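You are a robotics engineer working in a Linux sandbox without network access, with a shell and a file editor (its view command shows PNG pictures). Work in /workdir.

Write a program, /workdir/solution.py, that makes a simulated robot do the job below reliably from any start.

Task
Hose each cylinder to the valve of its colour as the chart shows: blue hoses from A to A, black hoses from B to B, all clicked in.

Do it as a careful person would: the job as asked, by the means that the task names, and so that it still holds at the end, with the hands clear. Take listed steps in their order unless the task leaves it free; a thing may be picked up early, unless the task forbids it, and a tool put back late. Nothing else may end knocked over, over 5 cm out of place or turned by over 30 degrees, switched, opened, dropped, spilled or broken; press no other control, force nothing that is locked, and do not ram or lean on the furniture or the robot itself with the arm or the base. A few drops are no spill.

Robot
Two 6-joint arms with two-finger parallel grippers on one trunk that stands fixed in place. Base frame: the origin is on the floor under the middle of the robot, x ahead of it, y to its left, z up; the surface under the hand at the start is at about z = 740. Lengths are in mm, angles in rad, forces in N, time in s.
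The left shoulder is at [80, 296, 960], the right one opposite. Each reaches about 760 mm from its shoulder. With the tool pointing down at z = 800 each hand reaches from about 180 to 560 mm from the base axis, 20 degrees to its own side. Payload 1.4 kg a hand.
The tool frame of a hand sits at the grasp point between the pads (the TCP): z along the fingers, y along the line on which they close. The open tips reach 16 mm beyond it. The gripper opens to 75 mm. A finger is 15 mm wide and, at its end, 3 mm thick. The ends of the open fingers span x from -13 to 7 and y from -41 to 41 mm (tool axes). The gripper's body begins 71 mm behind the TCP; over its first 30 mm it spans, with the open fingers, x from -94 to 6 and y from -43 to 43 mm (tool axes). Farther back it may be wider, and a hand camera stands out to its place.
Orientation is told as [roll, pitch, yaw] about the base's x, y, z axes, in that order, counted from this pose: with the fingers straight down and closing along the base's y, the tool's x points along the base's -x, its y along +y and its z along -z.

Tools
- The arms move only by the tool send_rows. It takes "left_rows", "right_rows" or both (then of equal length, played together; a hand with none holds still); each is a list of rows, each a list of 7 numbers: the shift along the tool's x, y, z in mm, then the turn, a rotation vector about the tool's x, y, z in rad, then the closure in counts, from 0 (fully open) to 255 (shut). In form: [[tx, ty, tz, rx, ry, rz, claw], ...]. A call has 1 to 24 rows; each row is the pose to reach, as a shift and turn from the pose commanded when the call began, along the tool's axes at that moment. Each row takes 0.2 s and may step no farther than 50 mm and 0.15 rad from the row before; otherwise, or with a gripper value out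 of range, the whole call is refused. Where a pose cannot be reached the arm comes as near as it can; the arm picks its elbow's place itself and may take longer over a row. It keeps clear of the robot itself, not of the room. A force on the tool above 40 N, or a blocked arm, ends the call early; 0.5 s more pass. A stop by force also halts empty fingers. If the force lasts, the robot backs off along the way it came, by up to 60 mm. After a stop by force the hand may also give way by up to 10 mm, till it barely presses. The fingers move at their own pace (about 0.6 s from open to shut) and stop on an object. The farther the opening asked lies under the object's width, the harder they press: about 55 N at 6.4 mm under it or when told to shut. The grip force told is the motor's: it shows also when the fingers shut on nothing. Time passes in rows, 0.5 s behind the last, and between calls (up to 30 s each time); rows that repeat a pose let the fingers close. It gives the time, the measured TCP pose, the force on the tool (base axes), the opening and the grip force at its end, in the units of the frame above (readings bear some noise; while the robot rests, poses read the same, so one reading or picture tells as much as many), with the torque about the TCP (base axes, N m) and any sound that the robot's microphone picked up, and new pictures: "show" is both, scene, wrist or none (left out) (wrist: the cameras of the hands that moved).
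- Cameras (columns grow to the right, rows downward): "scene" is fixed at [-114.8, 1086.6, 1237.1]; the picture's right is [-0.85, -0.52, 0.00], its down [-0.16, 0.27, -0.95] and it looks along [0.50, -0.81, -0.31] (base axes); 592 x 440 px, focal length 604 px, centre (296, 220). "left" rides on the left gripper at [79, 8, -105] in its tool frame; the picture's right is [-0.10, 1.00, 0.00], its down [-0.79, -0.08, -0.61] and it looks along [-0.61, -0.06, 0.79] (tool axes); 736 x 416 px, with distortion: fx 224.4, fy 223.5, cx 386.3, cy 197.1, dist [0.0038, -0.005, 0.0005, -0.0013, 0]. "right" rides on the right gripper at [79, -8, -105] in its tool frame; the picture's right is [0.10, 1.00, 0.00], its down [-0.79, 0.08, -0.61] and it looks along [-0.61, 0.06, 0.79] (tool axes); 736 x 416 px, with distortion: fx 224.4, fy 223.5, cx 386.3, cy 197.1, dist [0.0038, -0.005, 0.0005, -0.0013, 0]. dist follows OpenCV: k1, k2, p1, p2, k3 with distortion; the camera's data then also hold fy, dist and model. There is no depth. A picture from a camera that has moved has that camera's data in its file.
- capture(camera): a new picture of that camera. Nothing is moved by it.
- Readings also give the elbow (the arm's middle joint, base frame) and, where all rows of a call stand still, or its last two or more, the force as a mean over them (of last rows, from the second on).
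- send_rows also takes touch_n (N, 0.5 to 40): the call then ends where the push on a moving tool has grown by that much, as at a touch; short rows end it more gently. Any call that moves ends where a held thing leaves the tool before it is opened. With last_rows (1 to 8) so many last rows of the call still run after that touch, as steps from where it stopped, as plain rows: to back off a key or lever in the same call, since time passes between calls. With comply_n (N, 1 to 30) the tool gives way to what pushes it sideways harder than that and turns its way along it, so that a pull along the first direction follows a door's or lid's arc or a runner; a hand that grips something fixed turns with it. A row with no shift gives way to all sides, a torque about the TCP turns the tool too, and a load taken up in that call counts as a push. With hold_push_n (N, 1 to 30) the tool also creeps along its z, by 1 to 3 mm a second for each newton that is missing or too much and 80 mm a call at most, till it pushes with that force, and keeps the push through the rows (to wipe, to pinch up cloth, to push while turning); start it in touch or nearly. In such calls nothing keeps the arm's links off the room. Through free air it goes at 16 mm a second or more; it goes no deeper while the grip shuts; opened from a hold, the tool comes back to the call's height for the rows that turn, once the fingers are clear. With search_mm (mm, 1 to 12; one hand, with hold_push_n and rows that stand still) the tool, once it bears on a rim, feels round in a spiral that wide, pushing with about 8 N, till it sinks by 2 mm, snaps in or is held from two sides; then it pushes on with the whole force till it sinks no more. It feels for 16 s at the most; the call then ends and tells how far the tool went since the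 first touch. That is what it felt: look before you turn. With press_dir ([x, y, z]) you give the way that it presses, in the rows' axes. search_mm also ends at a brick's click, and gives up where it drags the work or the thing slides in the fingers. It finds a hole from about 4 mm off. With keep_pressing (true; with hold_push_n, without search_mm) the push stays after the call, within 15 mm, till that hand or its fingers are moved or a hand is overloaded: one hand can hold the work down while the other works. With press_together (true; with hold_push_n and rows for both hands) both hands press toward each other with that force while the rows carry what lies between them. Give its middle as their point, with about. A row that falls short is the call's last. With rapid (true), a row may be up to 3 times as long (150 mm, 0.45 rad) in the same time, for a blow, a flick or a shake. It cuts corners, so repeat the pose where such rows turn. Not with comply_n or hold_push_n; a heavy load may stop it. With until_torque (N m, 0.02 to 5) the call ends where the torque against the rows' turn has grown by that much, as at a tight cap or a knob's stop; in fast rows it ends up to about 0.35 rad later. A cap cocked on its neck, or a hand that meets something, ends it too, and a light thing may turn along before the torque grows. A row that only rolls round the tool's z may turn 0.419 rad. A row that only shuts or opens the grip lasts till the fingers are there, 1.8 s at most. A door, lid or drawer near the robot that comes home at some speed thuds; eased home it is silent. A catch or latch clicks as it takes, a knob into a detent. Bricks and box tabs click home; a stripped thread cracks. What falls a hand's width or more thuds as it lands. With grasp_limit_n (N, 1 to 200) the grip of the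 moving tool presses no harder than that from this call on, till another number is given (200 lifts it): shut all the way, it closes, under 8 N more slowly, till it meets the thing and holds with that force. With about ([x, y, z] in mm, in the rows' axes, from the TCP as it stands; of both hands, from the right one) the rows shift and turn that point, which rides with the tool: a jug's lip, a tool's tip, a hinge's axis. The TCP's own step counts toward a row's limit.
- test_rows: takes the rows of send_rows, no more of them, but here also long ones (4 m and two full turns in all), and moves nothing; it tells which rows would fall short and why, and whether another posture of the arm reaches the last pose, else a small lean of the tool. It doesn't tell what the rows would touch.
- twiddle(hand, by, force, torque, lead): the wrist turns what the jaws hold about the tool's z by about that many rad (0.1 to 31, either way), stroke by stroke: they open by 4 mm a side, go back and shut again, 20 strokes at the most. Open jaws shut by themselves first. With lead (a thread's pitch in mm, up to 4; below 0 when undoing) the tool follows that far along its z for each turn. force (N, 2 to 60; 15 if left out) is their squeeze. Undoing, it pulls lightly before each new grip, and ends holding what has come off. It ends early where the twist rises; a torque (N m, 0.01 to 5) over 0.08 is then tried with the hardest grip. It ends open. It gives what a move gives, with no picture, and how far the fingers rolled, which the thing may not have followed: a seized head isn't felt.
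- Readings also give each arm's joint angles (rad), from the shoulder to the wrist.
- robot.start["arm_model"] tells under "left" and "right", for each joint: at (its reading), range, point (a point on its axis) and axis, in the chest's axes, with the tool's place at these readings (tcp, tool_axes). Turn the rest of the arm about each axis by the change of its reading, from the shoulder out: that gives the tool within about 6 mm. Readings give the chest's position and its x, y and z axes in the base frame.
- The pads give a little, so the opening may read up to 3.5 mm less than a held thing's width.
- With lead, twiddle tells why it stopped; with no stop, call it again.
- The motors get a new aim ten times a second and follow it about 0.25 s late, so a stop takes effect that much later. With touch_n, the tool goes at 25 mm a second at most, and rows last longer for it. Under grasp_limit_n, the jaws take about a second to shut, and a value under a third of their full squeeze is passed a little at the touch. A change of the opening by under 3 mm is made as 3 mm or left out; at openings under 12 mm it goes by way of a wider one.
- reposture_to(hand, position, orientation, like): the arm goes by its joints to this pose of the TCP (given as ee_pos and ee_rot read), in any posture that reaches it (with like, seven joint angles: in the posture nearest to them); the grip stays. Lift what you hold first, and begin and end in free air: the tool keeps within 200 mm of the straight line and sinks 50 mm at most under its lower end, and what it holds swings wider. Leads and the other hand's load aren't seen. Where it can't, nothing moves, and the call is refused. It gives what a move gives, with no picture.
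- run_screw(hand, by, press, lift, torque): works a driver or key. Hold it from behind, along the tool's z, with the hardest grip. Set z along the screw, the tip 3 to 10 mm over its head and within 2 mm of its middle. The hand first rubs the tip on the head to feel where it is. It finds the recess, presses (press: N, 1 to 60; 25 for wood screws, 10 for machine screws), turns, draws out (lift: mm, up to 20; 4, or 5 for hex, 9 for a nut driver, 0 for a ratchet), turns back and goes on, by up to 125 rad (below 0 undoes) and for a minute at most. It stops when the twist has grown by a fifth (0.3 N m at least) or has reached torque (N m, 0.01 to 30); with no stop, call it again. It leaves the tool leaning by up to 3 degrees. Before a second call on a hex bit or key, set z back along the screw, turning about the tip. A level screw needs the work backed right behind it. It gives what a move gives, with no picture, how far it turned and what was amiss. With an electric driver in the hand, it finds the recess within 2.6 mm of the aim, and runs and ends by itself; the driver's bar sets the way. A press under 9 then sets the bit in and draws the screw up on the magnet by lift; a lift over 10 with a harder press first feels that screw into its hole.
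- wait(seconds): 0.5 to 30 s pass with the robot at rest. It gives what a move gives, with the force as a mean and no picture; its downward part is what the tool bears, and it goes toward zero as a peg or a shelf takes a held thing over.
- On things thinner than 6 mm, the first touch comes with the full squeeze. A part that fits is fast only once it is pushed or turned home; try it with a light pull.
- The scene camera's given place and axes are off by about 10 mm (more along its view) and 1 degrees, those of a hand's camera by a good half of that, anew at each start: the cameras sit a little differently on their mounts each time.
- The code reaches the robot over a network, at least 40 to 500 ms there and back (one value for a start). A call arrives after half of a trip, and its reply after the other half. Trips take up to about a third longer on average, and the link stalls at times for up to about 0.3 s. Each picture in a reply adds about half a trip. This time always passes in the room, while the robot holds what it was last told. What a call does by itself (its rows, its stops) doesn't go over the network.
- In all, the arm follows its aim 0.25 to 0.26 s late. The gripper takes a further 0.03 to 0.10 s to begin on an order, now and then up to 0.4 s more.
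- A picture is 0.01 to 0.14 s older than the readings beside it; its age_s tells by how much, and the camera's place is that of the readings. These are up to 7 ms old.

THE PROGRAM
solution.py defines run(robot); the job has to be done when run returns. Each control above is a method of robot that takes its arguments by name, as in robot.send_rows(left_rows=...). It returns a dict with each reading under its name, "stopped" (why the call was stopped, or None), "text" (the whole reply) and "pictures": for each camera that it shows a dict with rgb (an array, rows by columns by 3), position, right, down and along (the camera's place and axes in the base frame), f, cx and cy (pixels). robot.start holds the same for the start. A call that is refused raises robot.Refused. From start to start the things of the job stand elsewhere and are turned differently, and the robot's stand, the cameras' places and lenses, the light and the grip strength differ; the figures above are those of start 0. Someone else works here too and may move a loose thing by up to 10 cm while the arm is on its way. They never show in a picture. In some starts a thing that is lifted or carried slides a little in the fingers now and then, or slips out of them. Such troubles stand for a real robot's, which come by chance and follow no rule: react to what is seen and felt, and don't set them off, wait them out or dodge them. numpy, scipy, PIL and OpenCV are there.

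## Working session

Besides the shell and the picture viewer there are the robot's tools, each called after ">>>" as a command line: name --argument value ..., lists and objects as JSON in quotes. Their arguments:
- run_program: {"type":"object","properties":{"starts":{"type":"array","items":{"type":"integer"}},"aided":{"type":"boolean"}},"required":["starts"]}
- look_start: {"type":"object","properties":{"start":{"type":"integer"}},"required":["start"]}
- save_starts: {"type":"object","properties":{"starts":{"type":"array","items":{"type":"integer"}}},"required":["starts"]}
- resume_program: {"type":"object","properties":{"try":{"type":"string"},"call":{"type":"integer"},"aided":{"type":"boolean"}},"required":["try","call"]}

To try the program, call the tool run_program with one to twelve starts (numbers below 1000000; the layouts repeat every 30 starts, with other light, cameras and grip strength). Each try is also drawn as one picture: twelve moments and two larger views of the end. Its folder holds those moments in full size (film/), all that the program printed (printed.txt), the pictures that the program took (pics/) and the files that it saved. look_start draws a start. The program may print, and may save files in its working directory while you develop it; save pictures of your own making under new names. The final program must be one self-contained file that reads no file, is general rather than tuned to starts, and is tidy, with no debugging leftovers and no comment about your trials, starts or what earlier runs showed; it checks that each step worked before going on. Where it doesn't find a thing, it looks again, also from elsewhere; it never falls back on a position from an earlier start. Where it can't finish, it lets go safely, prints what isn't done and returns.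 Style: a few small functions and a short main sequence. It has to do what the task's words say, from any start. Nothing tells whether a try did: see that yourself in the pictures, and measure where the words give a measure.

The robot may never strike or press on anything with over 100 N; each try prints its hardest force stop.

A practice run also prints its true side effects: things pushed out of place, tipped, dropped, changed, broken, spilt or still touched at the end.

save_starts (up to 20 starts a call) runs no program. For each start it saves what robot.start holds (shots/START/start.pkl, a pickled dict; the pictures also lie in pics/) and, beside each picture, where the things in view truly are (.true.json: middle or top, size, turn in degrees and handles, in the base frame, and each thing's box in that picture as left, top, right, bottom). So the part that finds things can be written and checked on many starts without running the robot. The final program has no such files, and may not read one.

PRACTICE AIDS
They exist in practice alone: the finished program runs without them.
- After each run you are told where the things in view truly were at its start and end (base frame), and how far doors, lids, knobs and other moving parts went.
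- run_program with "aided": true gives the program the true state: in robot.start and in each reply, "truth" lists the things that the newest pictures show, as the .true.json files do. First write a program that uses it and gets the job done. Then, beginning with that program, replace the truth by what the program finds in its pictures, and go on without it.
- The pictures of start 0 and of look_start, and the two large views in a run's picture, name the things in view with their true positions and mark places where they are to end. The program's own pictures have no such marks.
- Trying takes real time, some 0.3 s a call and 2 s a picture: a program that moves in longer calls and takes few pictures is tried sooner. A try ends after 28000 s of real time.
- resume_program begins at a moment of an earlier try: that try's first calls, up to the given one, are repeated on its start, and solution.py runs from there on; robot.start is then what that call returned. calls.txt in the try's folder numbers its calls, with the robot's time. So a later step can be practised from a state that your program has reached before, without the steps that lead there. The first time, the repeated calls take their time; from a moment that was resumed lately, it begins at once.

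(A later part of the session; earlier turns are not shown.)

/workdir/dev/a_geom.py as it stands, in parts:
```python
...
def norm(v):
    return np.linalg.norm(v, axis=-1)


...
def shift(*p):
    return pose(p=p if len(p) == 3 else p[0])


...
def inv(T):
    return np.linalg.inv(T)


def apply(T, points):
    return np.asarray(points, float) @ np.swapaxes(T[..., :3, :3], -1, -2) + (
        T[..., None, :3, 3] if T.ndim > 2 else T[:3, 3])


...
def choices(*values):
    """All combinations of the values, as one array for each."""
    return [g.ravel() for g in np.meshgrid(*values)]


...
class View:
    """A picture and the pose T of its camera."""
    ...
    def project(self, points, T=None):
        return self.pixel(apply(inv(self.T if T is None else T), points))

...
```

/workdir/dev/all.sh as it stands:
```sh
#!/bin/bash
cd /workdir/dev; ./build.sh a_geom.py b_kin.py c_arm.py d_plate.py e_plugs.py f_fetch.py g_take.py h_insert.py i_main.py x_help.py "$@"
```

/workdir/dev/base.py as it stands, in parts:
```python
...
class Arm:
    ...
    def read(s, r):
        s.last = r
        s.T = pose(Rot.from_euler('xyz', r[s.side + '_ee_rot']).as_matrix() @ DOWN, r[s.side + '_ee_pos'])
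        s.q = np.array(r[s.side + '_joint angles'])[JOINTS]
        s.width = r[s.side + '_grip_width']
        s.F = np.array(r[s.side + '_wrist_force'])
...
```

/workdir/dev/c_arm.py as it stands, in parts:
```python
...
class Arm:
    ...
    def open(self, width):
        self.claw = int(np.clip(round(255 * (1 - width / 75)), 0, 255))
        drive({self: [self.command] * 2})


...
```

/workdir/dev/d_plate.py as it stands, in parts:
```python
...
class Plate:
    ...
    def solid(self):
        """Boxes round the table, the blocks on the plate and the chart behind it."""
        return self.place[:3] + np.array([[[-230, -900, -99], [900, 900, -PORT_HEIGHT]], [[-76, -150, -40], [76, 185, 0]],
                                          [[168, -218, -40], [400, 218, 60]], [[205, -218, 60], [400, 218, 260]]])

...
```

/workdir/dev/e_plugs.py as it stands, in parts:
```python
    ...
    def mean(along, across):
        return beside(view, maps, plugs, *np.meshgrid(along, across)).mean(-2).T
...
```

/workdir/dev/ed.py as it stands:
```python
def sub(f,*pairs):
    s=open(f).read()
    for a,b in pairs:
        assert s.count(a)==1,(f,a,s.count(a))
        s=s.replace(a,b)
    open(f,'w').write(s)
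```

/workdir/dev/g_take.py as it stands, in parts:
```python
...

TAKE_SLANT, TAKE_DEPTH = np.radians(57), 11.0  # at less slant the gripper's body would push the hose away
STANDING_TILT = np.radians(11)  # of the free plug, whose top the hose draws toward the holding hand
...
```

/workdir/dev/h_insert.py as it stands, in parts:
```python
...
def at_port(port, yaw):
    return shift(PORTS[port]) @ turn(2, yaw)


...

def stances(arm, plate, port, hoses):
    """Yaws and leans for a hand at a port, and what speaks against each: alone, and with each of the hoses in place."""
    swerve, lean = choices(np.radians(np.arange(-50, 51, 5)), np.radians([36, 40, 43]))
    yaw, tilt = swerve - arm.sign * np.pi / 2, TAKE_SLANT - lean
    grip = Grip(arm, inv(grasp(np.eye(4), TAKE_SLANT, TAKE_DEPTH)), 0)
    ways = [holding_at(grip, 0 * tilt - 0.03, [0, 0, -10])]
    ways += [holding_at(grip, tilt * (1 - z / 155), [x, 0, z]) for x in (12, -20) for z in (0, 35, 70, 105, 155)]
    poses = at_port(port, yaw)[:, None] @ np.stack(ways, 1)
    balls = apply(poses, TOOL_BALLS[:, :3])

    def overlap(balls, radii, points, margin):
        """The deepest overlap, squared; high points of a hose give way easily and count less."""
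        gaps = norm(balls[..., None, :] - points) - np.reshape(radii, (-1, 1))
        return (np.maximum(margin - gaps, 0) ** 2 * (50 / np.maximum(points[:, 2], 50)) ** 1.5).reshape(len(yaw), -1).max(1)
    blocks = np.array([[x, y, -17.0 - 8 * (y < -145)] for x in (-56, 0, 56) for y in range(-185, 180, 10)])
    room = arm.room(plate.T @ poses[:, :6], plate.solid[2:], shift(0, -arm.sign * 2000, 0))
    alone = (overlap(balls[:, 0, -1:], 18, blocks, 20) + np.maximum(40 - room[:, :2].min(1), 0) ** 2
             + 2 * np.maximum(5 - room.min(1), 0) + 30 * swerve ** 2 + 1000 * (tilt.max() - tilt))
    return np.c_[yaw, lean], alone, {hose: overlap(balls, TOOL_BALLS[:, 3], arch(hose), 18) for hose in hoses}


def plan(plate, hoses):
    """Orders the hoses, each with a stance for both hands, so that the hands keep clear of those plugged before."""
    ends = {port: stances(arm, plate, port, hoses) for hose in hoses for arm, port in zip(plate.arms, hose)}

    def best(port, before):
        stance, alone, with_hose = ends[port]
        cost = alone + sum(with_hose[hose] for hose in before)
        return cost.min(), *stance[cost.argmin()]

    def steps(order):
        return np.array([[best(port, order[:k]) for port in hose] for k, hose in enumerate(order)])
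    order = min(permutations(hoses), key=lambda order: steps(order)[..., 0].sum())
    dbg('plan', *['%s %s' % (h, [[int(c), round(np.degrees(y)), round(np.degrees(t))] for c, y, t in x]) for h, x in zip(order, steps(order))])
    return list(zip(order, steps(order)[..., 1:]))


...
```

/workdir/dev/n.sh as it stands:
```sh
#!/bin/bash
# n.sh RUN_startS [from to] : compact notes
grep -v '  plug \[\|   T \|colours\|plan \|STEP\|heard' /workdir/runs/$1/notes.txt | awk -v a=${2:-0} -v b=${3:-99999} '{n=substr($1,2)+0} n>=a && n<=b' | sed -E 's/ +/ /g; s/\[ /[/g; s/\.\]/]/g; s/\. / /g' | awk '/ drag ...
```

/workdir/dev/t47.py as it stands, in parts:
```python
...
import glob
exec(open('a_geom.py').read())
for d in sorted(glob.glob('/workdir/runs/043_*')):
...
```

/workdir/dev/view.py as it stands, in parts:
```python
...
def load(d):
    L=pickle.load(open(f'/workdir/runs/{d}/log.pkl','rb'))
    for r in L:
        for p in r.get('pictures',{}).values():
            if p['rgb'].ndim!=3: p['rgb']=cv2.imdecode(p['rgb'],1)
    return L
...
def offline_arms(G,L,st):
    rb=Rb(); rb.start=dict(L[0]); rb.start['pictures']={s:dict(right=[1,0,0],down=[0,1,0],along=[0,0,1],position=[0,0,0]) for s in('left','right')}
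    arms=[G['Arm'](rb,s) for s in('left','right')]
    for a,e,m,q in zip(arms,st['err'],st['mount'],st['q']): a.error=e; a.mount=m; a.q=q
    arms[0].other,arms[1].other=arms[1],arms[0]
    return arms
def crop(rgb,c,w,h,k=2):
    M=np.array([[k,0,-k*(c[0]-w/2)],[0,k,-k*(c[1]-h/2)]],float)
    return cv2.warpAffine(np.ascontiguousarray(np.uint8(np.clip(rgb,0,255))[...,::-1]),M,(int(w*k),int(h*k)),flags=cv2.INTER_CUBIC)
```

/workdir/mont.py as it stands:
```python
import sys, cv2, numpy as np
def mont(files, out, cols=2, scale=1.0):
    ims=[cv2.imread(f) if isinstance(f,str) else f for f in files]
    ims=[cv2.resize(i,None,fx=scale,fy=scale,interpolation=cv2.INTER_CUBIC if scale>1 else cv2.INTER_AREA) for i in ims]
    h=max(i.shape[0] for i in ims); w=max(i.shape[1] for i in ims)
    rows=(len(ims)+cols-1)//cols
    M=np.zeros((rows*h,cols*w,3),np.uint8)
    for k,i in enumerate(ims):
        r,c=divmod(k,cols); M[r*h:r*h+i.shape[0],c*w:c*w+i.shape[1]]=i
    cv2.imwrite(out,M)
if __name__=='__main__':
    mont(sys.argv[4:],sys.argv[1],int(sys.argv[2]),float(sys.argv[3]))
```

View /workdir/v/m.png

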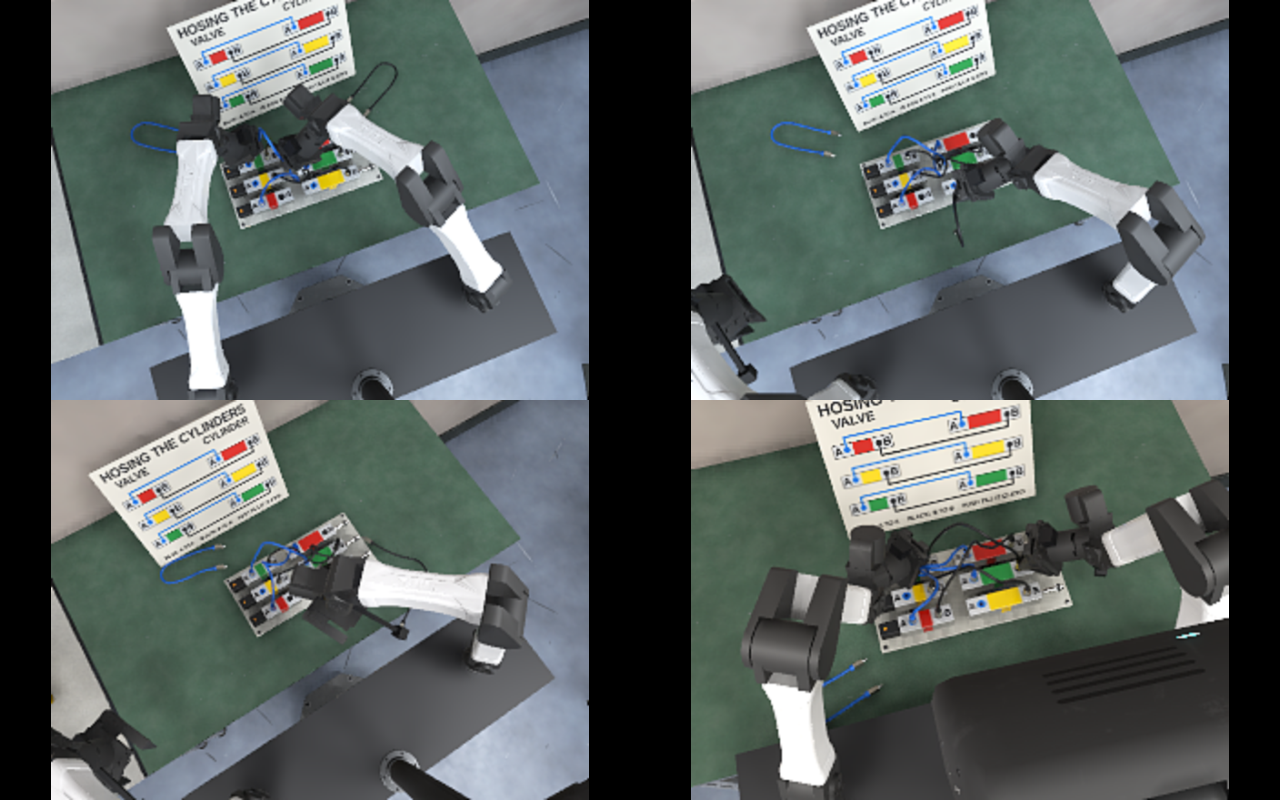

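```bash
cd /workdir/dev; ./n.sh 046_start92 41 236; ./n.sh 046_start92 700 790; grep -n "stop" -i ../runs/046_start{68,74,99,102,105}/notes.txt | grep '>>' | cut -c1-330 | head -12
```

```text
[41 75s] plate [397.547 -18.791 778.127 0.017] 0.85 18 [0.0, 0.6]
[54 97s] pick right [348 -270 747] clutter 1 0 miss [-0.8 -0.8 -2.9] 13.7 [-0.2 0.7 0.3]
[69 132s] standing [(0.91, [274.0, -9.0, 741.0]), (0.68, [261.0, -27.0, 741.0])]
[75 142s] take left [276.9 -8.7 744.5] axis [-0.136 0.188 -0.973] miss [-1.18 0.66 -0.02 0 -0 0 ] 13.3
[100 167s] drag left 57 8 [10.7 -0.2 1.2] ..6.. 4.0:[-7.1 0.1 1.1] 4.0:[-7.5 0.3 1.2] upright 3.5
[116 183s] drag right 56 5 [9.5 3.6 -0.9] ..3.. 3.5:[1.7 0 -1.1] 4.0:[1.6 0 -1.1] upright 5.4
[117 185s] pulse left 1.4 [-6.3 0.8 -1.5] [-5.9 1.1 -1.3] False
[119 189s] pulse left -2.0 [-5.9 0.9 -1.7] [-5.6 1.3 -1.6] False
[121 194s] pulse left -5.4 [-5.3 0.9 -2.1] [-6.4 1.6 -5.8] False
[123 198s] pulse left -8.9 [-6.5 1.4 -6.7] [-6.2 1.2 -6.9] False
[151 226s] drag left 57 8 [10.7 0.4 2 ] ..8.. 4.5:[-4.7 0.1 1.9] 5.0:[-7.8 1 1.5] upright 8.7
[152 229s] pulse left -8.9 [-6.5 1.3 -5.9] [-5.8 1.2 -6.6] False
[154 233s] pulse left -12.3 [-5.6 1.3 -6.9] [-5.6 1.3 -6.7] False
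[156 237s] pulse left -15.8 [-5.4 1 -7.3] [-4 0.1 -6.8] False
[158 241s] pulse left -19.2 [-5.7 7.1 -4 ] [-6 8.2 -3.6] False
[167 260s] MISHAP a plug did not go into its port
[180 286s] standing [(0.91, [274.0, -9.0, 741.0]), (0.72, [254.0, -23.0, 741.0])]
[187 298s] take left [272 -9.5 743.4] axis [-0.215 0.187 -0.959] miss [0.37 -0.12 0.2 -0 0 0 ] 13.3
[212 323s] drag left 57 8 [9.9 0 1.5] ..6.. 4.5:[-6.3 1 0.7] 4.5:[-6.3 1 0.7] upright 6.2
[228 339s] drag right 56 5 [8.5 1.8 -1.1] ..3.. 3.5:[2.1 -0 -1.1] 4.0:[2 0 -1.2] upright 4.8
[229 341s] pulse left 1.4 [-5.3 2.5 -3.7] [-4.7 2.1 -9.9] True
[231 345s] pulse right 1.4 [2.9 0.8 -4.9] [3 1.3 -10.3] True
[236 354s] DONE (5, 3) True
[705 1025s] drag left 57 2 [16.3 2.2 2.4] ..7.. 4.0:[-2.6 0.3 2.8] 4.0:[-9.2 -0.3 -5.8] upright 11.2
[725 1044s] drag right 56 1 [8.4 2.7 -1.5] ..5.. 4.5:[-0 -0.4 0.1] 5.0:[-0 -0.4 0.1] upright 3.5
[726 1047s] pulse left 1.4 [-7.7 -3.7 -8 ] [-6.8 -4.2 -8.6] False
[728 1051s] pulse left -2.0 [-6.7 -4.7 -9 ] [-6.3 -4.4 -9.1] False
[730 1056s] pulse left -5.4 [-5.2 -4.1 -8.9] [-5.8 -4.4 -8.8] False
[732 1060s] pulse left -8.9 [-5.2 -4.4 -9.3] [-5 -4.6 -8.9] False
[744 1079s] drag left 57 2 [1.1 0.7 -3.4] 3.0:[-5.9 -0.4 -8.1] 3.0:[-6.2 -0.2 -7.8] upright 7.9
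[745 1082s] pulse left -2.0 [-1.6 -0.6 -9.9] [-1.1 -1.1 -12.2] False
[747 1086s] pulse left -5.4 [-0.3 -1 -11.5] [0.3 -2 -11.9] False
[749 1091s] pulse left 1.4 [0.1 -2.8 -11.9] [0.4 -3.1 -12.8] False
[751 1096s] pulse left 4.9 [0.2 -3.2 -12.3] [1.1 -3.2 -12.4] False
[779 1127s] MISHAP a plug did not go into its port
../runs/046_start68/notes.txt:76:[331 497s]   >> heard: snap | stopped in row 7 (left hand): the force on the tool passed its limit at 40 N (the readings are from after the stop); the commanded pose is now the measured one
../runs/046_start74/notes.txt:27:[158 228s]   >> stopped in row 5 (left hand): the held thing left the tool; the commanded pose is now the measured one
../runs/046_start74/notes.txt:130:[513 760s]   >> stopped in row 2 (right hand): the force on the tool passed its limit at 40 N (the readings are from after the stop); the commanded pose is now the measured one
../runs/046_start74/notes.txt:234:[1055 1460s]   >> heard: pop | stopped in row 2 (left hand): the force on the tool passed its limit at 40 N (the readings are from after the stop); the commanded pose is now the measured one
../runs/046_start99/notes.txt:91:[470 708s]   >> heard: snap | stopped in row 6 (left hand): the force on the tool passed its limit at 40 N (the readings are from after the stop); the commanded pose is now the measured one
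../runs/046_start99/notes.txt:129:[640 975s]   >> stopped in row 8 (left hand): the arm was blocked; the commanded pose is now the measured one
../runs/046_start99/notes.txt:132:[657 1002s]   >> stopped in row 15 (left hand): the arm was blocked; the commanded pose is now the measured one
../runs/046_start102/notes.txt:112:[199 313s]   >> stopped in row 5 (left hand): the force on the tool passed its limit at 40 N (the readings are from after the stop); the commanded pose is now the measured one
../runs/046_start102/notes.txt:431:[685 1014s]   >> heard: snap | stopped in row 6 (right hand): the force on the tool passed its limit at 40 N (the readings are from after the stop); the commanded pose is now the measured one
../runs/046_start102/notes.txt:576:[923 1359s]   >> stopped in row 2 (right hand): the arm was blocked; the commanded pose is now the measured one
../runs/046_start102/notes.txt:581:[965 1405s]   >> heard: snap | stopped in row 12 (right hand): the arm was blocked; the commanded pose is now the measured one
../runs/046_start105/notes.txt:227:[917 1416s]   >> stopped in row 8 (right hand): the arm was blocked; the commanded pose is now the measured one
```

```bash
cd /workdir/dev; cat > t50.py <<'E'
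# true vs model tilt of the held plug at the first look of each seat, and what followed
import pickle,sys,glob,re,numpy as np
for d in sorted(glob.glob('/workdir/runs/%s_*'%sys.argv[1])):
    L=pickle.load(open(d+'/log.pkl','rb'))
    notes=[re.match(r'\[(\d+) \d+s\] (.*)',l) for l in open(d+'/notes.txt')]; notes=[(int(m[1]),m[2].split()) for m in notes if m]
    truth={r['n']:r['truth'] for r in L if r.get('truth')}
    H=[r for r in L if r.get('tag')=='hover']
    how={}; out=[]; last=0; 
    for n,w in notes:
        if w[0] in('pick','take'): how[w[1]]=w[0][0].upper()
        if w[0]=='drag':
            hs=[h for h in H if last<h['n']<=n and h['side']==w[1]]; last=n
            if not hs: continue
            h=hs[0]; P=h['plug']; c=(P@[-19,0,0,1])[:3]
            t=min((t for t in truth[h['n']] if 'plug' in t['name']),key=lambda t:np.linalg.norm(t['centre']-c))
            mt=np.degrees(np.arccos(-P[2,0]))
            if how[w[1]]:
                out.append([n,w[1][0]+how[w[1]],t['tilt']-mt,[]]); how[w[1]]=''
        if w[0]=='pulse':
            o=[x for x in out if x[1][0]==w[1][0]][-1]
            o[3].append(w[2].split('.')[0]+('*' if w[-1]=='True' else ''))
    print(d.split('start')[1],' | '.join('%d%s %+.0f %s'%(o[0],o[1],o[2],','.join(o[3] if len(o[3])<5 else [str(len(o[3]))+'x',o[3][-1]])) for o in out))
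E
python3 t50.py 046
```

```text
102 660lT -2 1* | 682rP +0  | 942rT -0 8x,-15 | 964lP +0 
105 100lT +0 1* | 118rP -1 1* | 178rT -1 1* | 192lP +0 1* | 338lT -1 1* | 352rP -1 1* | 468rT -2 8x,-2* | 512lP +0 1* | 726lT -17 1,-2* | 746rP -17 1* | 861rT -2 11x,-5 | 883lP +0 
109 101lT -1 1* | 121rP -1 1* | 184rT +2 1,-2* | 198lP -0 1* | 289lT -0 1* | 307rP +0 1* | 398rT -1  | 533rT -1 8x,-2 | 575lP +0  | 691rT -2  | 852rT -1  | 991rT -3  | 1126rT +4 
113 103lT +2 1* | 121rP +0 1* | 185rT +0 1* | 203lP +0 1* | 298lT -1 1* | 318rP -1 1* | 421rT -0 1* | 433lP +0 1*
68 97lT -5 1* | 119rP +1 1* | 182rT -2 1* | 198lP +1 1* | 310lT -18  | 330rP -19 
71 126lT +0 1* | 152rP -2 1* | 215rT -3 1* | 233lP +0 1* | 340lT -17 1,-2* | 356rP -19 1* | 562rT +36 8x,-2 | 636lP +0  | 754rT +34 8x,-8 | 902rT +37 8x,1 | 1055rT +38 
74 99lT +69 7x,-15 | 119rP +70  | 334lT -2 8x,-19 | 352rP +1 8x,-15 | 452lT -5 1* | 578rT +0 5x,-5* | 598lP -1 1* | 730lT +3 1,-2* | 778rP -1 1* | 869rT -1 1* | 891lP -1 1*
81 463rT -0 1* | 477lP +0 1* | 661lT -5 1* | 679rP -17 1,-2*
92 100lT +1 8x,-19 | 116rP +1 1* | 212lT -4 1* | 298rT -2 1* | 314lP -0 1* | 403lT -18 5x,-2* | 421rP -19 1* | 547rT -1 7x,-5* | 565lP +0 1* | 705lT +3 8x,4 | 725rP +0  | 821lT -2 8x,-12 | 936lT +2 8x,4
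95 382lT -4 1* | 400rP +2 1,-2* | 472rT -0 1* | 486lP +1 1* | 619lT -18 1* | 637rP -17 1* | 731rT -1 1* | 745lP +0 1*
96 106lT -2 1* | 124rP -1 1* | 191rT -2 1* | 207lP +1 1* | 309lT +1 1* | 325rP +6 1,-2,-5,-8* | 474rT -2 1* | 490lP +0 1* | 749lT -18  | 771rP -12 
99 126lT -2 1* | 148rP +1 1* | 219rT -1 1* | 233lP +0 1* | 323lT -1 1* | 343rP +1 1* | 432rT -1 5x,-5* | 442lP +0  | 582lT -20 5x,-8 | 608rP -14 
```

```bash
cd /workdir/dev; cat > t51.py <<'E'
# zoomed seat looks with the model plug drawn: RUN start:n,n
from view import *
exec(open('a_geom.py').read())
ims=[]
for a in sys.argv[2:]:
    s,ns=a.split(':'); L=load(sys.argv[1]+'_start'+s)
    H={r['n']:r for r in L if r.get('tag')=='hover'}; R={r['n']:r for r in L if r.get('pictures')}
    for n in map(int,ns.split(',')):
        n=max(k for k in H if k<=n); h=H[n]; r=R[n]; v=View(r['pictures'][h['side']],h['T']); P=h['plug']
        c=v.project(apply(P,[[-14,0,0]]))[0]; k=4; im=crop(v.rgb,c,80,100,k)
        f=lambda X:tuple(np.round((v.project(np.array([X]))[0]-c+[40,50])*k).astype(int).tolist())
        for u in (0,-10,-30,-38): cv2.circle(im,f(apply(P,[[u,0,0]])[0]),2,(0,0,255),-1)
        cv2.circle(im,f(h['frame'][:3,3]),2,(0,255,0),-1)
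        cc=apply(P,[[-19,0,0]])[0]; t=min((t for t in r['truth'] if 'plug' in t['name']),key=lambda t:np.linalg.norm(t['centre']-cc))
        cv2.putText(im,'%s:%d %s m%.0f t%d'%(s,n,h['side'][0],np.degrees(np.arccos(-P[2,0])),t['tilt']),(3,14),0,0.5,(0,255,255),1)
        print(s,n,(inv(h['frame'])@P)[:3,3].round(1),t['centre'],t['tilt'],t['yaw'],cc.round(1))
        ims.append(im)
mont(ims,'/workdir/v/m.png',5)
E
python3 t51.py 046 92:84,88,92,96,99,128,135,143,150,211
```

```text
92 83 [10.7 -0.2  1.2] [399.0, 20.0, 795.0] 23 -176.0 [395.3  30.1 796.8]
92 87 [ 8.  -0.4  1.2] [399.0, 23.0, 795.0] 23 -176.0 [396.3  36.2 795.8]
92 91 [3.5 0.1 1.1] [399.0, 28.0, 795.0] 23 -175.0 [396.3  41.2 796. ]
92 95 [-1.9  0.4  1.3] [400.0, 33.0, 796.0] 23 -175.0 [397.   46.9 796.3]
92 99 [-7.5  0.3  1.2] [399.0, 39.0, 795.0] 22 -174.0 [395.8  53.  795.9]
92 127 [7.  0.8 8.6] [400.0, 21.0, 802.0] 20 -159.0 [396.4  33.4 804.6]
92 134 [7.9 0.  2.1] [400.0, 21.0, 796.0] 20 -158.0 [396.7  35.6 796.8]
92 142 [-1.  -0.   1.5] [400.0, 30.0, 796.0] 20 -158.0 [396.2  45.9 796.3]
92 150 [-7.8  1.   1.5] [401.0, 37.0, 795.0] 20 -158.0 [396.   53.3 795.8]
92 211 [-6.3  1.   0.7] [401.0, 37.0, 795.0] 17 -173.0 [395.   52.  795.3]
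```

View /workdir/v/m.png

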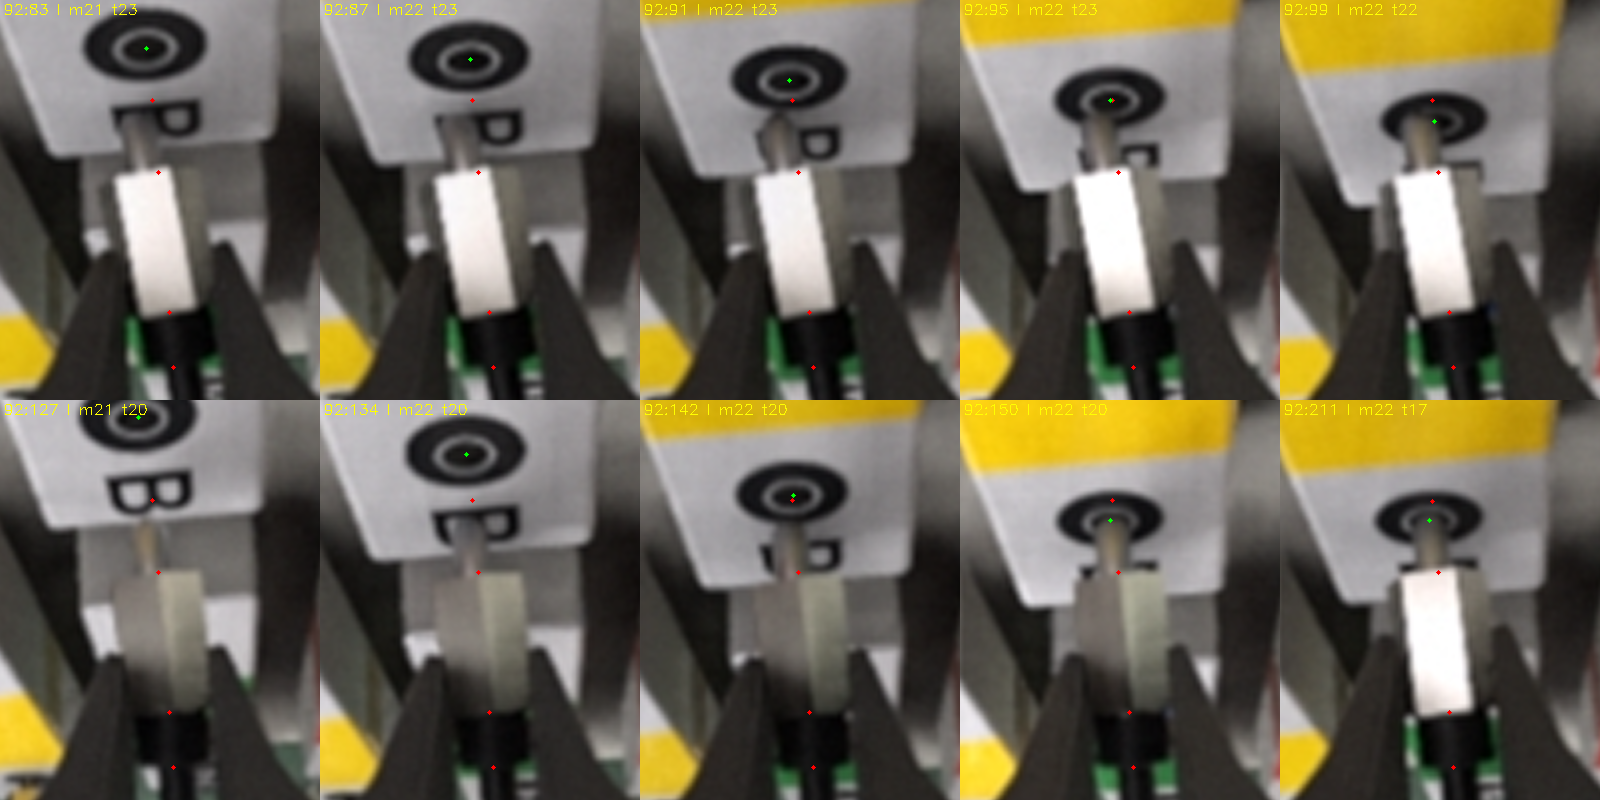

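```bash
cd /workdir/dev; cat > t52.py <<'E'
# seated tip offset at first pulse vs number of pulses
import sys,glob,re,numpy as np
rows=[]
for run in sys.argv[1:]:
  for d in sorted(glob.glob('/workdir/runs/%s_*'%run)):
    how={}; cur={}; nh=0
    for l in open(d+'/notes.txt'):
        m=re.match(r'\[(\d+) \d+s\] (.*)',l)
        if not m: continue
        w=m[2].replace('[',' ').replace(']',' ').split()
        if w[0]=='DONE': nh+=1
        if w[0] in('pick','take'): how[w[1]]=w[0][0].upper(),w[-1] if w[0]=='take' else w[-4],(w[6:9] if w[0]=='take' else None),w[4]; cur.pop(w[1],None)
        if w[0]=='drag' and w[1] not in cur: how[w[1]]=how[w[1]][:4]+(w[3],)
        if w[0]=='pulse':
            if w[1] not in cur: cur[w[1]]=[d.split('start')[1]+':'+m[1],w[1][0],how[w[1]],np.array(w[3:6],float),0,nh]; rows.append(cur[w[1]])
            cur[w[1]][4]+=1
for k in 'PT':
    R=[r for r in rows if r[2][0]==k]
    print(k,len(R))
    for r in sorted(R,key=lambda r:r[3][0]):
        if k=='T' or r[4]>1: print('  ',r[0],r[1],'h%d'%r[5],'ports',r[2][4],'w',r[2][1],r[3],r[4],r[2][2][:1] if r[2][2] else '',r[2][3])
    print(np.mean([r[3] for r in R],0),np.std([r[3] for r in R],0))
E
python3 t52.py 046
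```

```text
P 38
   74:473 r h0 ports 5 w 13.7 [ 2.6  3.  -3.1] 8  747.
   95:403 r h0 ports 5 w 13.6 [ 3.1  1.3 -4.2] 2  747.
   96:328 r h2 ports 3 w 13.2 [ 4.  -1.  -3.8] 4  747.
   81:682 r h2 ports 2 w 13.6 [ 7.3 -0.5 -3.9] 2  747.
[ 3.38684211 -0.45526316 -4.55      ] [1.92998105 1.24977837 0.83909412]
T 53
   105:513 r h3 ports 1 w 13.7 [-11.4   1.3   1.6] 8 ['0.224'] 741.7
   102:993 r h2 ports 3 w 13.6 [-11.1   2.2  -1.6] 8 ['0.221'] 738.3
   92:566 r h3 ports 2 w 13.0 [-10.9   0.7   5.5] 7 ['0.14'] 742.2
   71:943 r h3 ports 0 w 13.3 [-9.7 -5.  12.8] 8 ['-0.029'] 733.1
   71:153 l h0 ports 8 w 12.8 [-8.7  0.8 -3.7] 1 ['-0.175'] 745.4
   105:353 l h2 ports 4 w 11.8 [-8.6  0.2 -4.8] 1 ['-0.207'] 745.
   99:443 r h3 ports 1 w 13.2 [-8.6  0.7 -0.4] 5 ['0.185'] 740.3
   68:120 l h0 ports 8 w 11.7 [-8.4  0.1 -4.2] 1 ['0.192'] 745.4
   96:491 r h3 ports 1 w 12.9 [-7.9 -0.4 -5.8] 1 ['0.192'] 742.7
   92:726 l h4 ports 2 w 11.5 [-7.7 -3.7 -8. ] 8 ['-0.192'] 744.4
   99:149 l h0 ports 8 w 12.9 [-7.4  0.9 -4.3] 1 ['-0.173'] 744.
   74:471 l h0 ports 8 w 12.7 [-6.9  1.6 -4.5] 1 ['-0.21'] 744.5
   81:680 l h2 ports 9 w 13.2 [-6.9 -0.1 -5.8] 1 ['0.21'] 741.8
   92:840 l h4 ports 2 w 13.3 [-6.7  3.1 -5.7] 8 ['-0.238'] 743.5
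   92:117 l h0 ports 8 w 13.3 [-6.3  0.8 -1.5] 8 ['-0.136'] 744.5
   96:326 l h2 ports 6 w 11.5 [-5.7 -0.7 -3.7] 1 ['0.148'] 743.3
   74:779 l h2 ports 4 w 11.6 [-5.5  1.3 -2.4] 2 ['-0.177'] 745.1
   105:884 r h5 ports 2 w 13.3 [-5.3  0.5 -1.4] 11 ['0.177'] 741.8
   92:229 l h0 ports 8 w 13.3 [-5.3  2.5 -3.7] 1 ['-0.215'] 743.4
   74:892 r h3 ports 2 w 12.2 [-4.8 -2.7 -4.7] 1 ['0.146'] 744.9
   99:344 l h2 ports 5 w 13.2 [-4.7 -2.7 -5.7] 1 ['0.177'] 742.2
   96:125 l h0 ports 9 w 13.2 [-4.3 -2.4 -5.1] 1 ['0.179'] 743.5
   71:663 r h3 ports 1 w 13.3 [ -4.2  -1.7 -19.5] 8 ['0.007'] 731.8
   95:638 l h2 ports 5 w 13.3 [-4.1 -0.5 -4.6] 1 ['0.159'] 744.
   109:308 l h2 ports 4 w 13.3 [-4.  -2.3 -5.4] 1 ['0.083'] 742.7
   92:953 l h4 ports 2 w 13.0 [ -4.    3.  -16.4] 8 ['-0.233'] 742.4
   95:746 r h3 ports 1 w 13.6 [-3.7  2.5 -3.8] 1 ['0.159'] 740.4
   96:208 r h1 ports 4 w 13.4 [-3.6  0.7 -6.2] 1 ['0.203'] 742.5
   105:119 l h0 ports 8 w 12.9 [-3.4 -1.8 -6.3] 1 ['0.133'] 743.8
   92:315 r h1 ports 5 w 13.3 [-3.4 -0.3 -5.3] 1 ['0.158'] 743.
   102:683 l h1 ports 7 w 13.6 [-3.3  0.7 -4.3] 1 ['0.171'] 745.8
   71:234 r h1 ports 5 w 11.7 [-3.  -0.3 -6. ] 1 ['0.158'] 746.
   71:357 l h2 ports 4 w 11.9 [-3.  -0.5 -2.6] 2 ['0.058'] 744.4
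   95:401 l h0 ports 8 w 13.6 [-3.   1.3 -4.2] 1 ['-0.171'] 741.4
   74:599 r h1 ports 6 w 13.3 [-2.6  0.8 -2. ] 5 ['-0.156'] 740.3
   99:234 r h1 ports 3 w 13.5 [-2.6 -0.2 -5.6] 1 ['0.165'] 740.8
   113:122 l h0 ports 7 w 12.1 [-2.4 -0.7 -5.8] 1 ['0.151'] 742.2
   113:319 l h2 ports 5 w 13.6 [-2.4 -1.  -4.9] 1 ['0.114'] 741.
   105:193 r h1 ports 3 w 13.3 [-2.3  0.1 -6. ] 1 ['0.16'] 741.5
   105:747 l h4 ports 3 w 13.3 [-2.3 -1.9 -3.1] 2 ['0.189'] 742.3
   81:478 r h1 ports 5 w 13.2 [-2.1  0.9 -6.8] 1 ['0.179'] 740.8
   109:122 l h0 ports 8 w 13.3 [-2.  -0.8 -5.5] 1 ['0.198'] 743.6
   95:487 r h1 ports 5 w 13.6 [-1.8  1.8 -5.8] 1 ['0.201'] 740.3
   71:799 r h3 ports 1 w 13.3 [ -1.7   1.3 -17.2] 8 ['0.035'] 732.3
   113:204 r h1 ports 3 w 12.0 [-1.6  1.7 -7. ] 1 ['0.203'] 743.5
   109:199 r h1 ports 3 w 13.3 [-1.3  1.8 -5.8] 2 ['0.194'] 742.4
   113:434 r h3 ports 2 w 13.2 [-1.2  2.  -4.6] 1 ['0.165'] 744.9
   74:120 l h0 ports 8 w 13.1 [-0.9 -0.9 -1.6] 7 ['-0.101'] 744.6
   68:219 r h1 ports 3 w 13.5 [-0.1 -1.1 -6.2] 1 ['-0.226'] 740.2
   74:353 l h0 ports 8 w 13.4 [ 1.4  0.4 -1. ] 8 ['-0.199'] 743.6
   92:422 l h2 ports 3 w 13.0 [ 4.3 -0.8 -0.3] 5 ['0.182'] 743.4
   109:576 r h3 ports 1 w 13.3 [ 9.5 -2.4 15.1] 8 ['0.119'] 741.6
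   99:609 l h4 ports 3 w 13.5 [ 9.6  4.  -0.6] 5 ['0.18'] 742.2
[-3.9245283   0.09056604 -4.08301887] [4.11251682 1.77064791 5.33510043]
```

```bash
cd /workdir/dev; cp -r /workdir/dev /workdir/dev_bak_046; python3 - <<'E'
from ed import sub
sub('h_insert.py',
('''def stances(arm, plate, port, hoses):
    """Yaws and leans for a hand at a port, and what speaks against each: alone, and with each of the hoses in place."""
    swerve, lean = choices(np.radians(np.arange(-50, 51, 5)), np.radians([36, 40, 43]))
    yaw, tilt = swerve - arm.sign * np.pi / 2, TAKE_SLANT - lean
''','''def stances(arm, plate, port, other_port, hoses):
    """Yaws and leans for a hand at a port, and what speaks against each: alone, and with each of the hoses in place."""
    swerve, lean = choices(np.radians(np.arange(-50, 121, 5)), np.radians([38, 42]))
    yaw, tilt = arm.sign * (swerve - np.pi / 2), TAKE_SLANT - lean
'''),
('''    room = arm.room(plate.T @ poses[:, :6], plate.solid[2:], shift(0, -arm.sign * 2000, 0))
''','''    other = plate.T @ at_port(other_port, arm.sign * np.pi / 2) @ ways[1][0]
    room = arm.room(plate.T @ poses[:, :6], plate.solid[2:], other)
'''),
('''stances(arm, plate, port, hoses) for hose in hoses for arm, port in zip(plate.arms, hose)}''',
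 '''stances(arm, plate, port, other, hoses) for hose in hoses for arm, port, other in zip(plate.arms, hose, hose[::-1])}'''))
sub('g_take.py',('np.radians(57), 11.0','np.radians(59), 11.0'))
E
cat > t53.py <<'E'
from view import *
G=dict(dbg=dbg,keep=keep)
for f in 'a_geom b_kin c_arm d_plate e_plugs f_fetch g_take h_insert'.split(): exec(open(f+'.py').read(),G)
globals().update(G)
L=load('046_start113'); st=[r for r in L if r.get('tag')=='cal'][0]['st']
arms=offline_arms(G,L,st)
for a in arms: a.error=a.error*0
hoses=[(0,10),(1,11),(4,2),(5,3),(8,6),(9,7)]
for x in (395,447,497):
    for y in (-75,25,125):
        p=Plate(arms); p.place=np.array([x,y,778,0.]); print(x,y,end=' '); plan(p,hoses)
E
python3 t53.py | sed 's/np.float64//g; s/, /,/g'
```

```text
395 -75 plan (8,6) [[0,-90,38],[8,80,38]] (5,3) [[164,-25,38],[0,90,38]] (1,11) [[3,-70,38],[0,90,38]] (0,10) [[0,-90,38],[281,80,38]] (9,7) [[354,-55,38],[10,65,38]] (4,2) [[49,-115,38],[363,85,38]]
395 25 plan (5,3) [[0,-90,38],[0,90,38]] (0,10) [[0,-90,38],[8,80,38]] (9,7) [[39,-65,38],[3,110,38]] (8,6) [[0,-90,38],[464,0,38]] (1,11) [[285,30,38],[10,65,38]] (4,2) [[74,-100,38],[356,60,38]]
395 125 plan (5,3) [[0,-90,38],[0,90,38]] (0,10) [[0,-80,38],[8,80,38]] (9,7) [[39,-65,38],[3,110,38]] (8,6) [[0,-85,38],[464,0,38]] (1,11) [[294,30,38],[10,65,38]] (4,2) [[154,-85,38],[297,55,38]]
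447 -75 plan (5,3) [[0,-90,38],[0,90,38]] (0,10) [[0,-90,38],[8,80,38]] (9,7) [[39,-65,38],[10,65,38]] (8,6) [[0,-90,38],[464,0,38]] (1,11) [[120,-30,38],[10,65,38]] (4,2) [[53,-110,38],[176,-5,38]]
447 25 plan (5,3) [[0,-90,38],[0,90,38]] (0,10) [[0,-90,38],[8,80,38]] (9,7) [[39,-65,38],[5,105,38]] (8,6) [[0,-90,38],[464,0,38]] (1,11) [[135,5,38],[10,65,38]] (4,2) [[74,-100,38],[161,5,38]]
447 125 plan (5,3) [[0,-90,38],[0,90,38]] (0,10) [[0,-80,38],[8,80,38]] (9,7) [[39,-65,38],[3,110,38]] (8,6) [[0,-85,38],[464,0,38]] (1,11) [[167,-40,38],[10,65,38]] (4,2) [[145,-85,38],[161,5,38]]
497 -75 plan (5,3) [[0,-90,38],[0,90,38]] (0,10) [[0,-90,38],[8,80,38]] (9,7) [[39,-65,38],[10,65,38]] (8,6) [[0,-90,38],[464,0,38]] (1,11) [[120,-30,38],[10,65,38]] (4,2) [[61,-105,38],[161,5,38]]
497 25 plan (5,3) [[0,-90,38],[0,90,38]] (0,10) [[0,-90,38],[8,80,38]] (9,7) [[39,-65,38],[10,65,38]] (8,6) [[0,-90,38],[464,0,38]] (1,11) [[120,-30,38],[10,65,38]] (4,2) [[102,-100,38],[161,5,38]]
497 125 plan (5,3) [[0,-90,38],[0,90,38]] (0,10) [[0,-85,38],[172,60,42]] (9,7) [[39,-65,38],[5,105,38]] (8,6) [[25,-80,38],[464,0,38]] (1,11) [[120,-30,38],[10,65,38]] (4,2) [[145,-85,38],[161,5,38]]
```

```bash
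cd /workdir/dev; cat > t54.py <<'E'
from view import *
G=dict(dbg=dbg,keep=keep)
for f in 'a_geom b_kin c_arm d_plate e_plugs f_fetch g_take h_insert'.split(): exec(open(f+'.py').read(),G)
globals().update(G)
L=load('046_start113'); st=[r for r in L if r.get('tag')=='cal'][0]['st']
arms=offline_arms(G,L,st)
for a in arms: a.error=a.error*0
hoses=[(0,10),(1,11),(4,2),(5,3),(8,6),(9,7)]
p=Plate(arms); p.place=np.array([float(sys.argv[1]),float(sys.argv[2]),778,0.])
np.set_printoptions(linewidth=250)
for h in hoses:
    k=0 if h[0]%2 else 1
    s,alone,w=stances(arms[k],p,h[k],h[1-k],hoses)
    sel=np.flatnonzero(s[:,1]<0.7)[::2]
    if h==hoses[0]: print('swerve   ',' '.join('%4d'%v for v in np.arange(-50,121,10)))
    print('port',h[k],'  ',' '.join('%4d'%v for v in np.minimum(alone[sel],9999)))
    for o in hoses:
        if o!=h and w[o][sel].max()>30: print('%9s'%str(o),' '.join('%4d'%v for v in w[o][sel]))
E
python3 t54.py 447 25; python3 t54.py 395 25 | grep port;  python3 t54.py 395 125 | grep port; python3 t54.py 497 -75 | grep port
```

```text
swerve     -50  -40  -30  -20  -10    0   10   20   30   40   50   60   70   80   90  100  110  120
port 10    9999 9999 9999 1791  187  235    8  232  102  355  474  148   45   58   74  333 2187 5170
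  (1, 11)   41   61  204  600  471  311  210  494  573  278  333  249  190  188  185  362  633  662
   (4, 2)    0    0    0    0    0    0    0    0    0    0    0   11   61  128  351  539  427  223
   (5, 3)    0    2    3    0    0    0    0    0    0   79  728  434  563  483  389  375  430  551
   (8, 6)    0    0   18   56  104  113   62   47   54  121  187  211  207  305  356  334  251  241
   (9, 7)  105   99   91   88  155  167  286  239  442  452  258  250  255  270  242  236  235  226
port 1    9999 9999 3180    3    0    0    0    3    8   14   22  112  213  197  102   91  110  131
  (0, 10)  355  421  486  433  559  594  520  375  311  234  144   84   63   41   38   40  100  113
   (4, 2)  274  273  388  309  270  246  234  238  249  243  203  147  144  195  252  279  252  238
   (5, 3)   91   40    8   14   30   27   10    0    0    0    0    2   23   34   22    4    0    0
   (8, 6)   54    0    0    0    0    0    0    0    0    0    0    0    0    0    0    0    0    0
port 2    9549 2068  341  372   33  235    8    3   44  171  268  245  137   65   74   91  138  524
  (1, 11)  728  181   97   49   24   27   25   22   21   30   40   35   15    1    4    9   16   23
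   (5, 3)  228  339  431  575  255  248  328  683  271  144   96   93   93   95   87   78   88  102
   (8, 6)   66   44   16    0    0    0    2   18   18    1    0    0    0    0    0    8   21   12
   (9, 7)  708  556  306  129  150   33    0    0    0    0    0    1    0    0    0    0    0    0
port 5    9999 9999 4336   95    0    0    0    3    8   14   22   32   44   58   74   91  145 1431
  (0, 10)  173  172  173  177  196  291  292  275  327  215  247  250  345  240  244  309  264  253
  (1, 11)    9    0    0    0    0    0    2   12   14   25   71  125  220  338  417  418  339  222
   (4, 2)  285  349  303  374  509  572  528  410  319  302  322  343  364  386  415  431  454  439
   (8, 6)  274  273  388  309  270  246  234  238  249  243  203  147  144  195  252  279  252  238
   (9, 7)   91   40    8   14   30   27   10    0    0    0    0    2   23   34   22    4    0    0
port 6    9999 9999  492  372   33  235    8  232  139  171  268  245  137   65   74   91  110  344
  (0, 10)  203  111  129   73   44   27   11    2   12   55  116   95   60   67   59   67   64   44
  (1, 11)  366  278  322  293  371  364  243  289  241  240  239  238  238  238  284  329  238  391
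   (4, 2)    0    0   18   56  104  113   62   47   54  121  187  211  207  305  356  334  251  241
   (5, 3)  105   99   91   88  155  167  286  239  442  452  258  250  255  270  242  236  235  226
   (9, 7)  228  339  431  575  255  248  328  683  271  144   96   93   93   95   87   78   88  102
port 9    9999 9999 9999 1905  457    0    0    3    8  272  490  154   45   58   74   91  111  911
  (0, 10)   49   98  121  123  116   97   81   46   33   46  103  336  681  677  348  293  312  295
  (1, 11)    0    0    0    0    0    0    0    0    0    0    0   12  105  126  170  371  572  701
   (4, 2)   20    3    0    0    0    5   64  302  477  267  260  337  453  339  313  216  284  254
   (5, 3)    0    0    0    0    0    0    0    0    0    7   22   69  159  263  307  281  353  572
   (8, 6)  285  349  303  374  509  572  528  410  319  302  322  343  364  386  415  431  454  439
port 10    9999 9999 3696 1529  124  235    8  232  102  355  474  148   45   58   74  586 3116 6538
port 1    9999 8723 2048    3    0    0    0    3   92  692 1329 1649 1587 1239  742  619  380  171
port 2    6017  786  341  372   33  235    8    3   44  386  806 1031  969  677  690  591  370  731
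port 5    9999 9999 3265    3    0    0    0    3    8   14   22   66  146  142   82   91  386 2499
port 6    9999 1846  341  372   33  235    8  232  139  171  268  245  137   65   74   91  134  509
port 9    9999 9999 4423 1778  441    0    0    3    8  272  490  154   45   58   74   91  138 1484
port 10    9999 9999 7247  787    8  235    8  232  102  355  474  148   45   58   74 1163 4727 9563
port 1    9999 9999 9999 7809 1733    0    0    3   20  608 1502 2624 3137 3796 2689 1344  418  181
port 2    1063  579  341  372   33  235    8    3   44  171  426  616  585  579  671  579  370 1157
port 5    9999 9999 9999 7421 1393    0    0    3    8   14   22  172  445  551  422  180  110  671
port 6    9999  441  341  372   33  235    8  232  139  171  268  245  137   65   74   91  234  985
port 9    9999 9999 9999 7198 1201    0    0    3    8  272  490  154   45   58   74   91  111  461
port 10    9999 9999 9999 9999  665  235    8  232  102  355  474  148   45   58   74  124  794 2940
port 1    9999 9999  143    3    0    0    0    3    8   14   22   32   44   58   74   91  110  131
port 2    9999 9999 4652  388   33  235    8    3   44  171  268  245  137   65   74   91  110  148
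port 5    9999 9999 9999  129    0    0    0    3    8   14   22   32   44   58   74   91  289 2107
port 6    9999 9999 9999  760   33  235    8  232  139  171  268  245  137   65   74   91  110  148
port 9    9999 9999 9999 9999 9999 1052    0    3    8  272  490  154   45   58   74   91  141 5614
```

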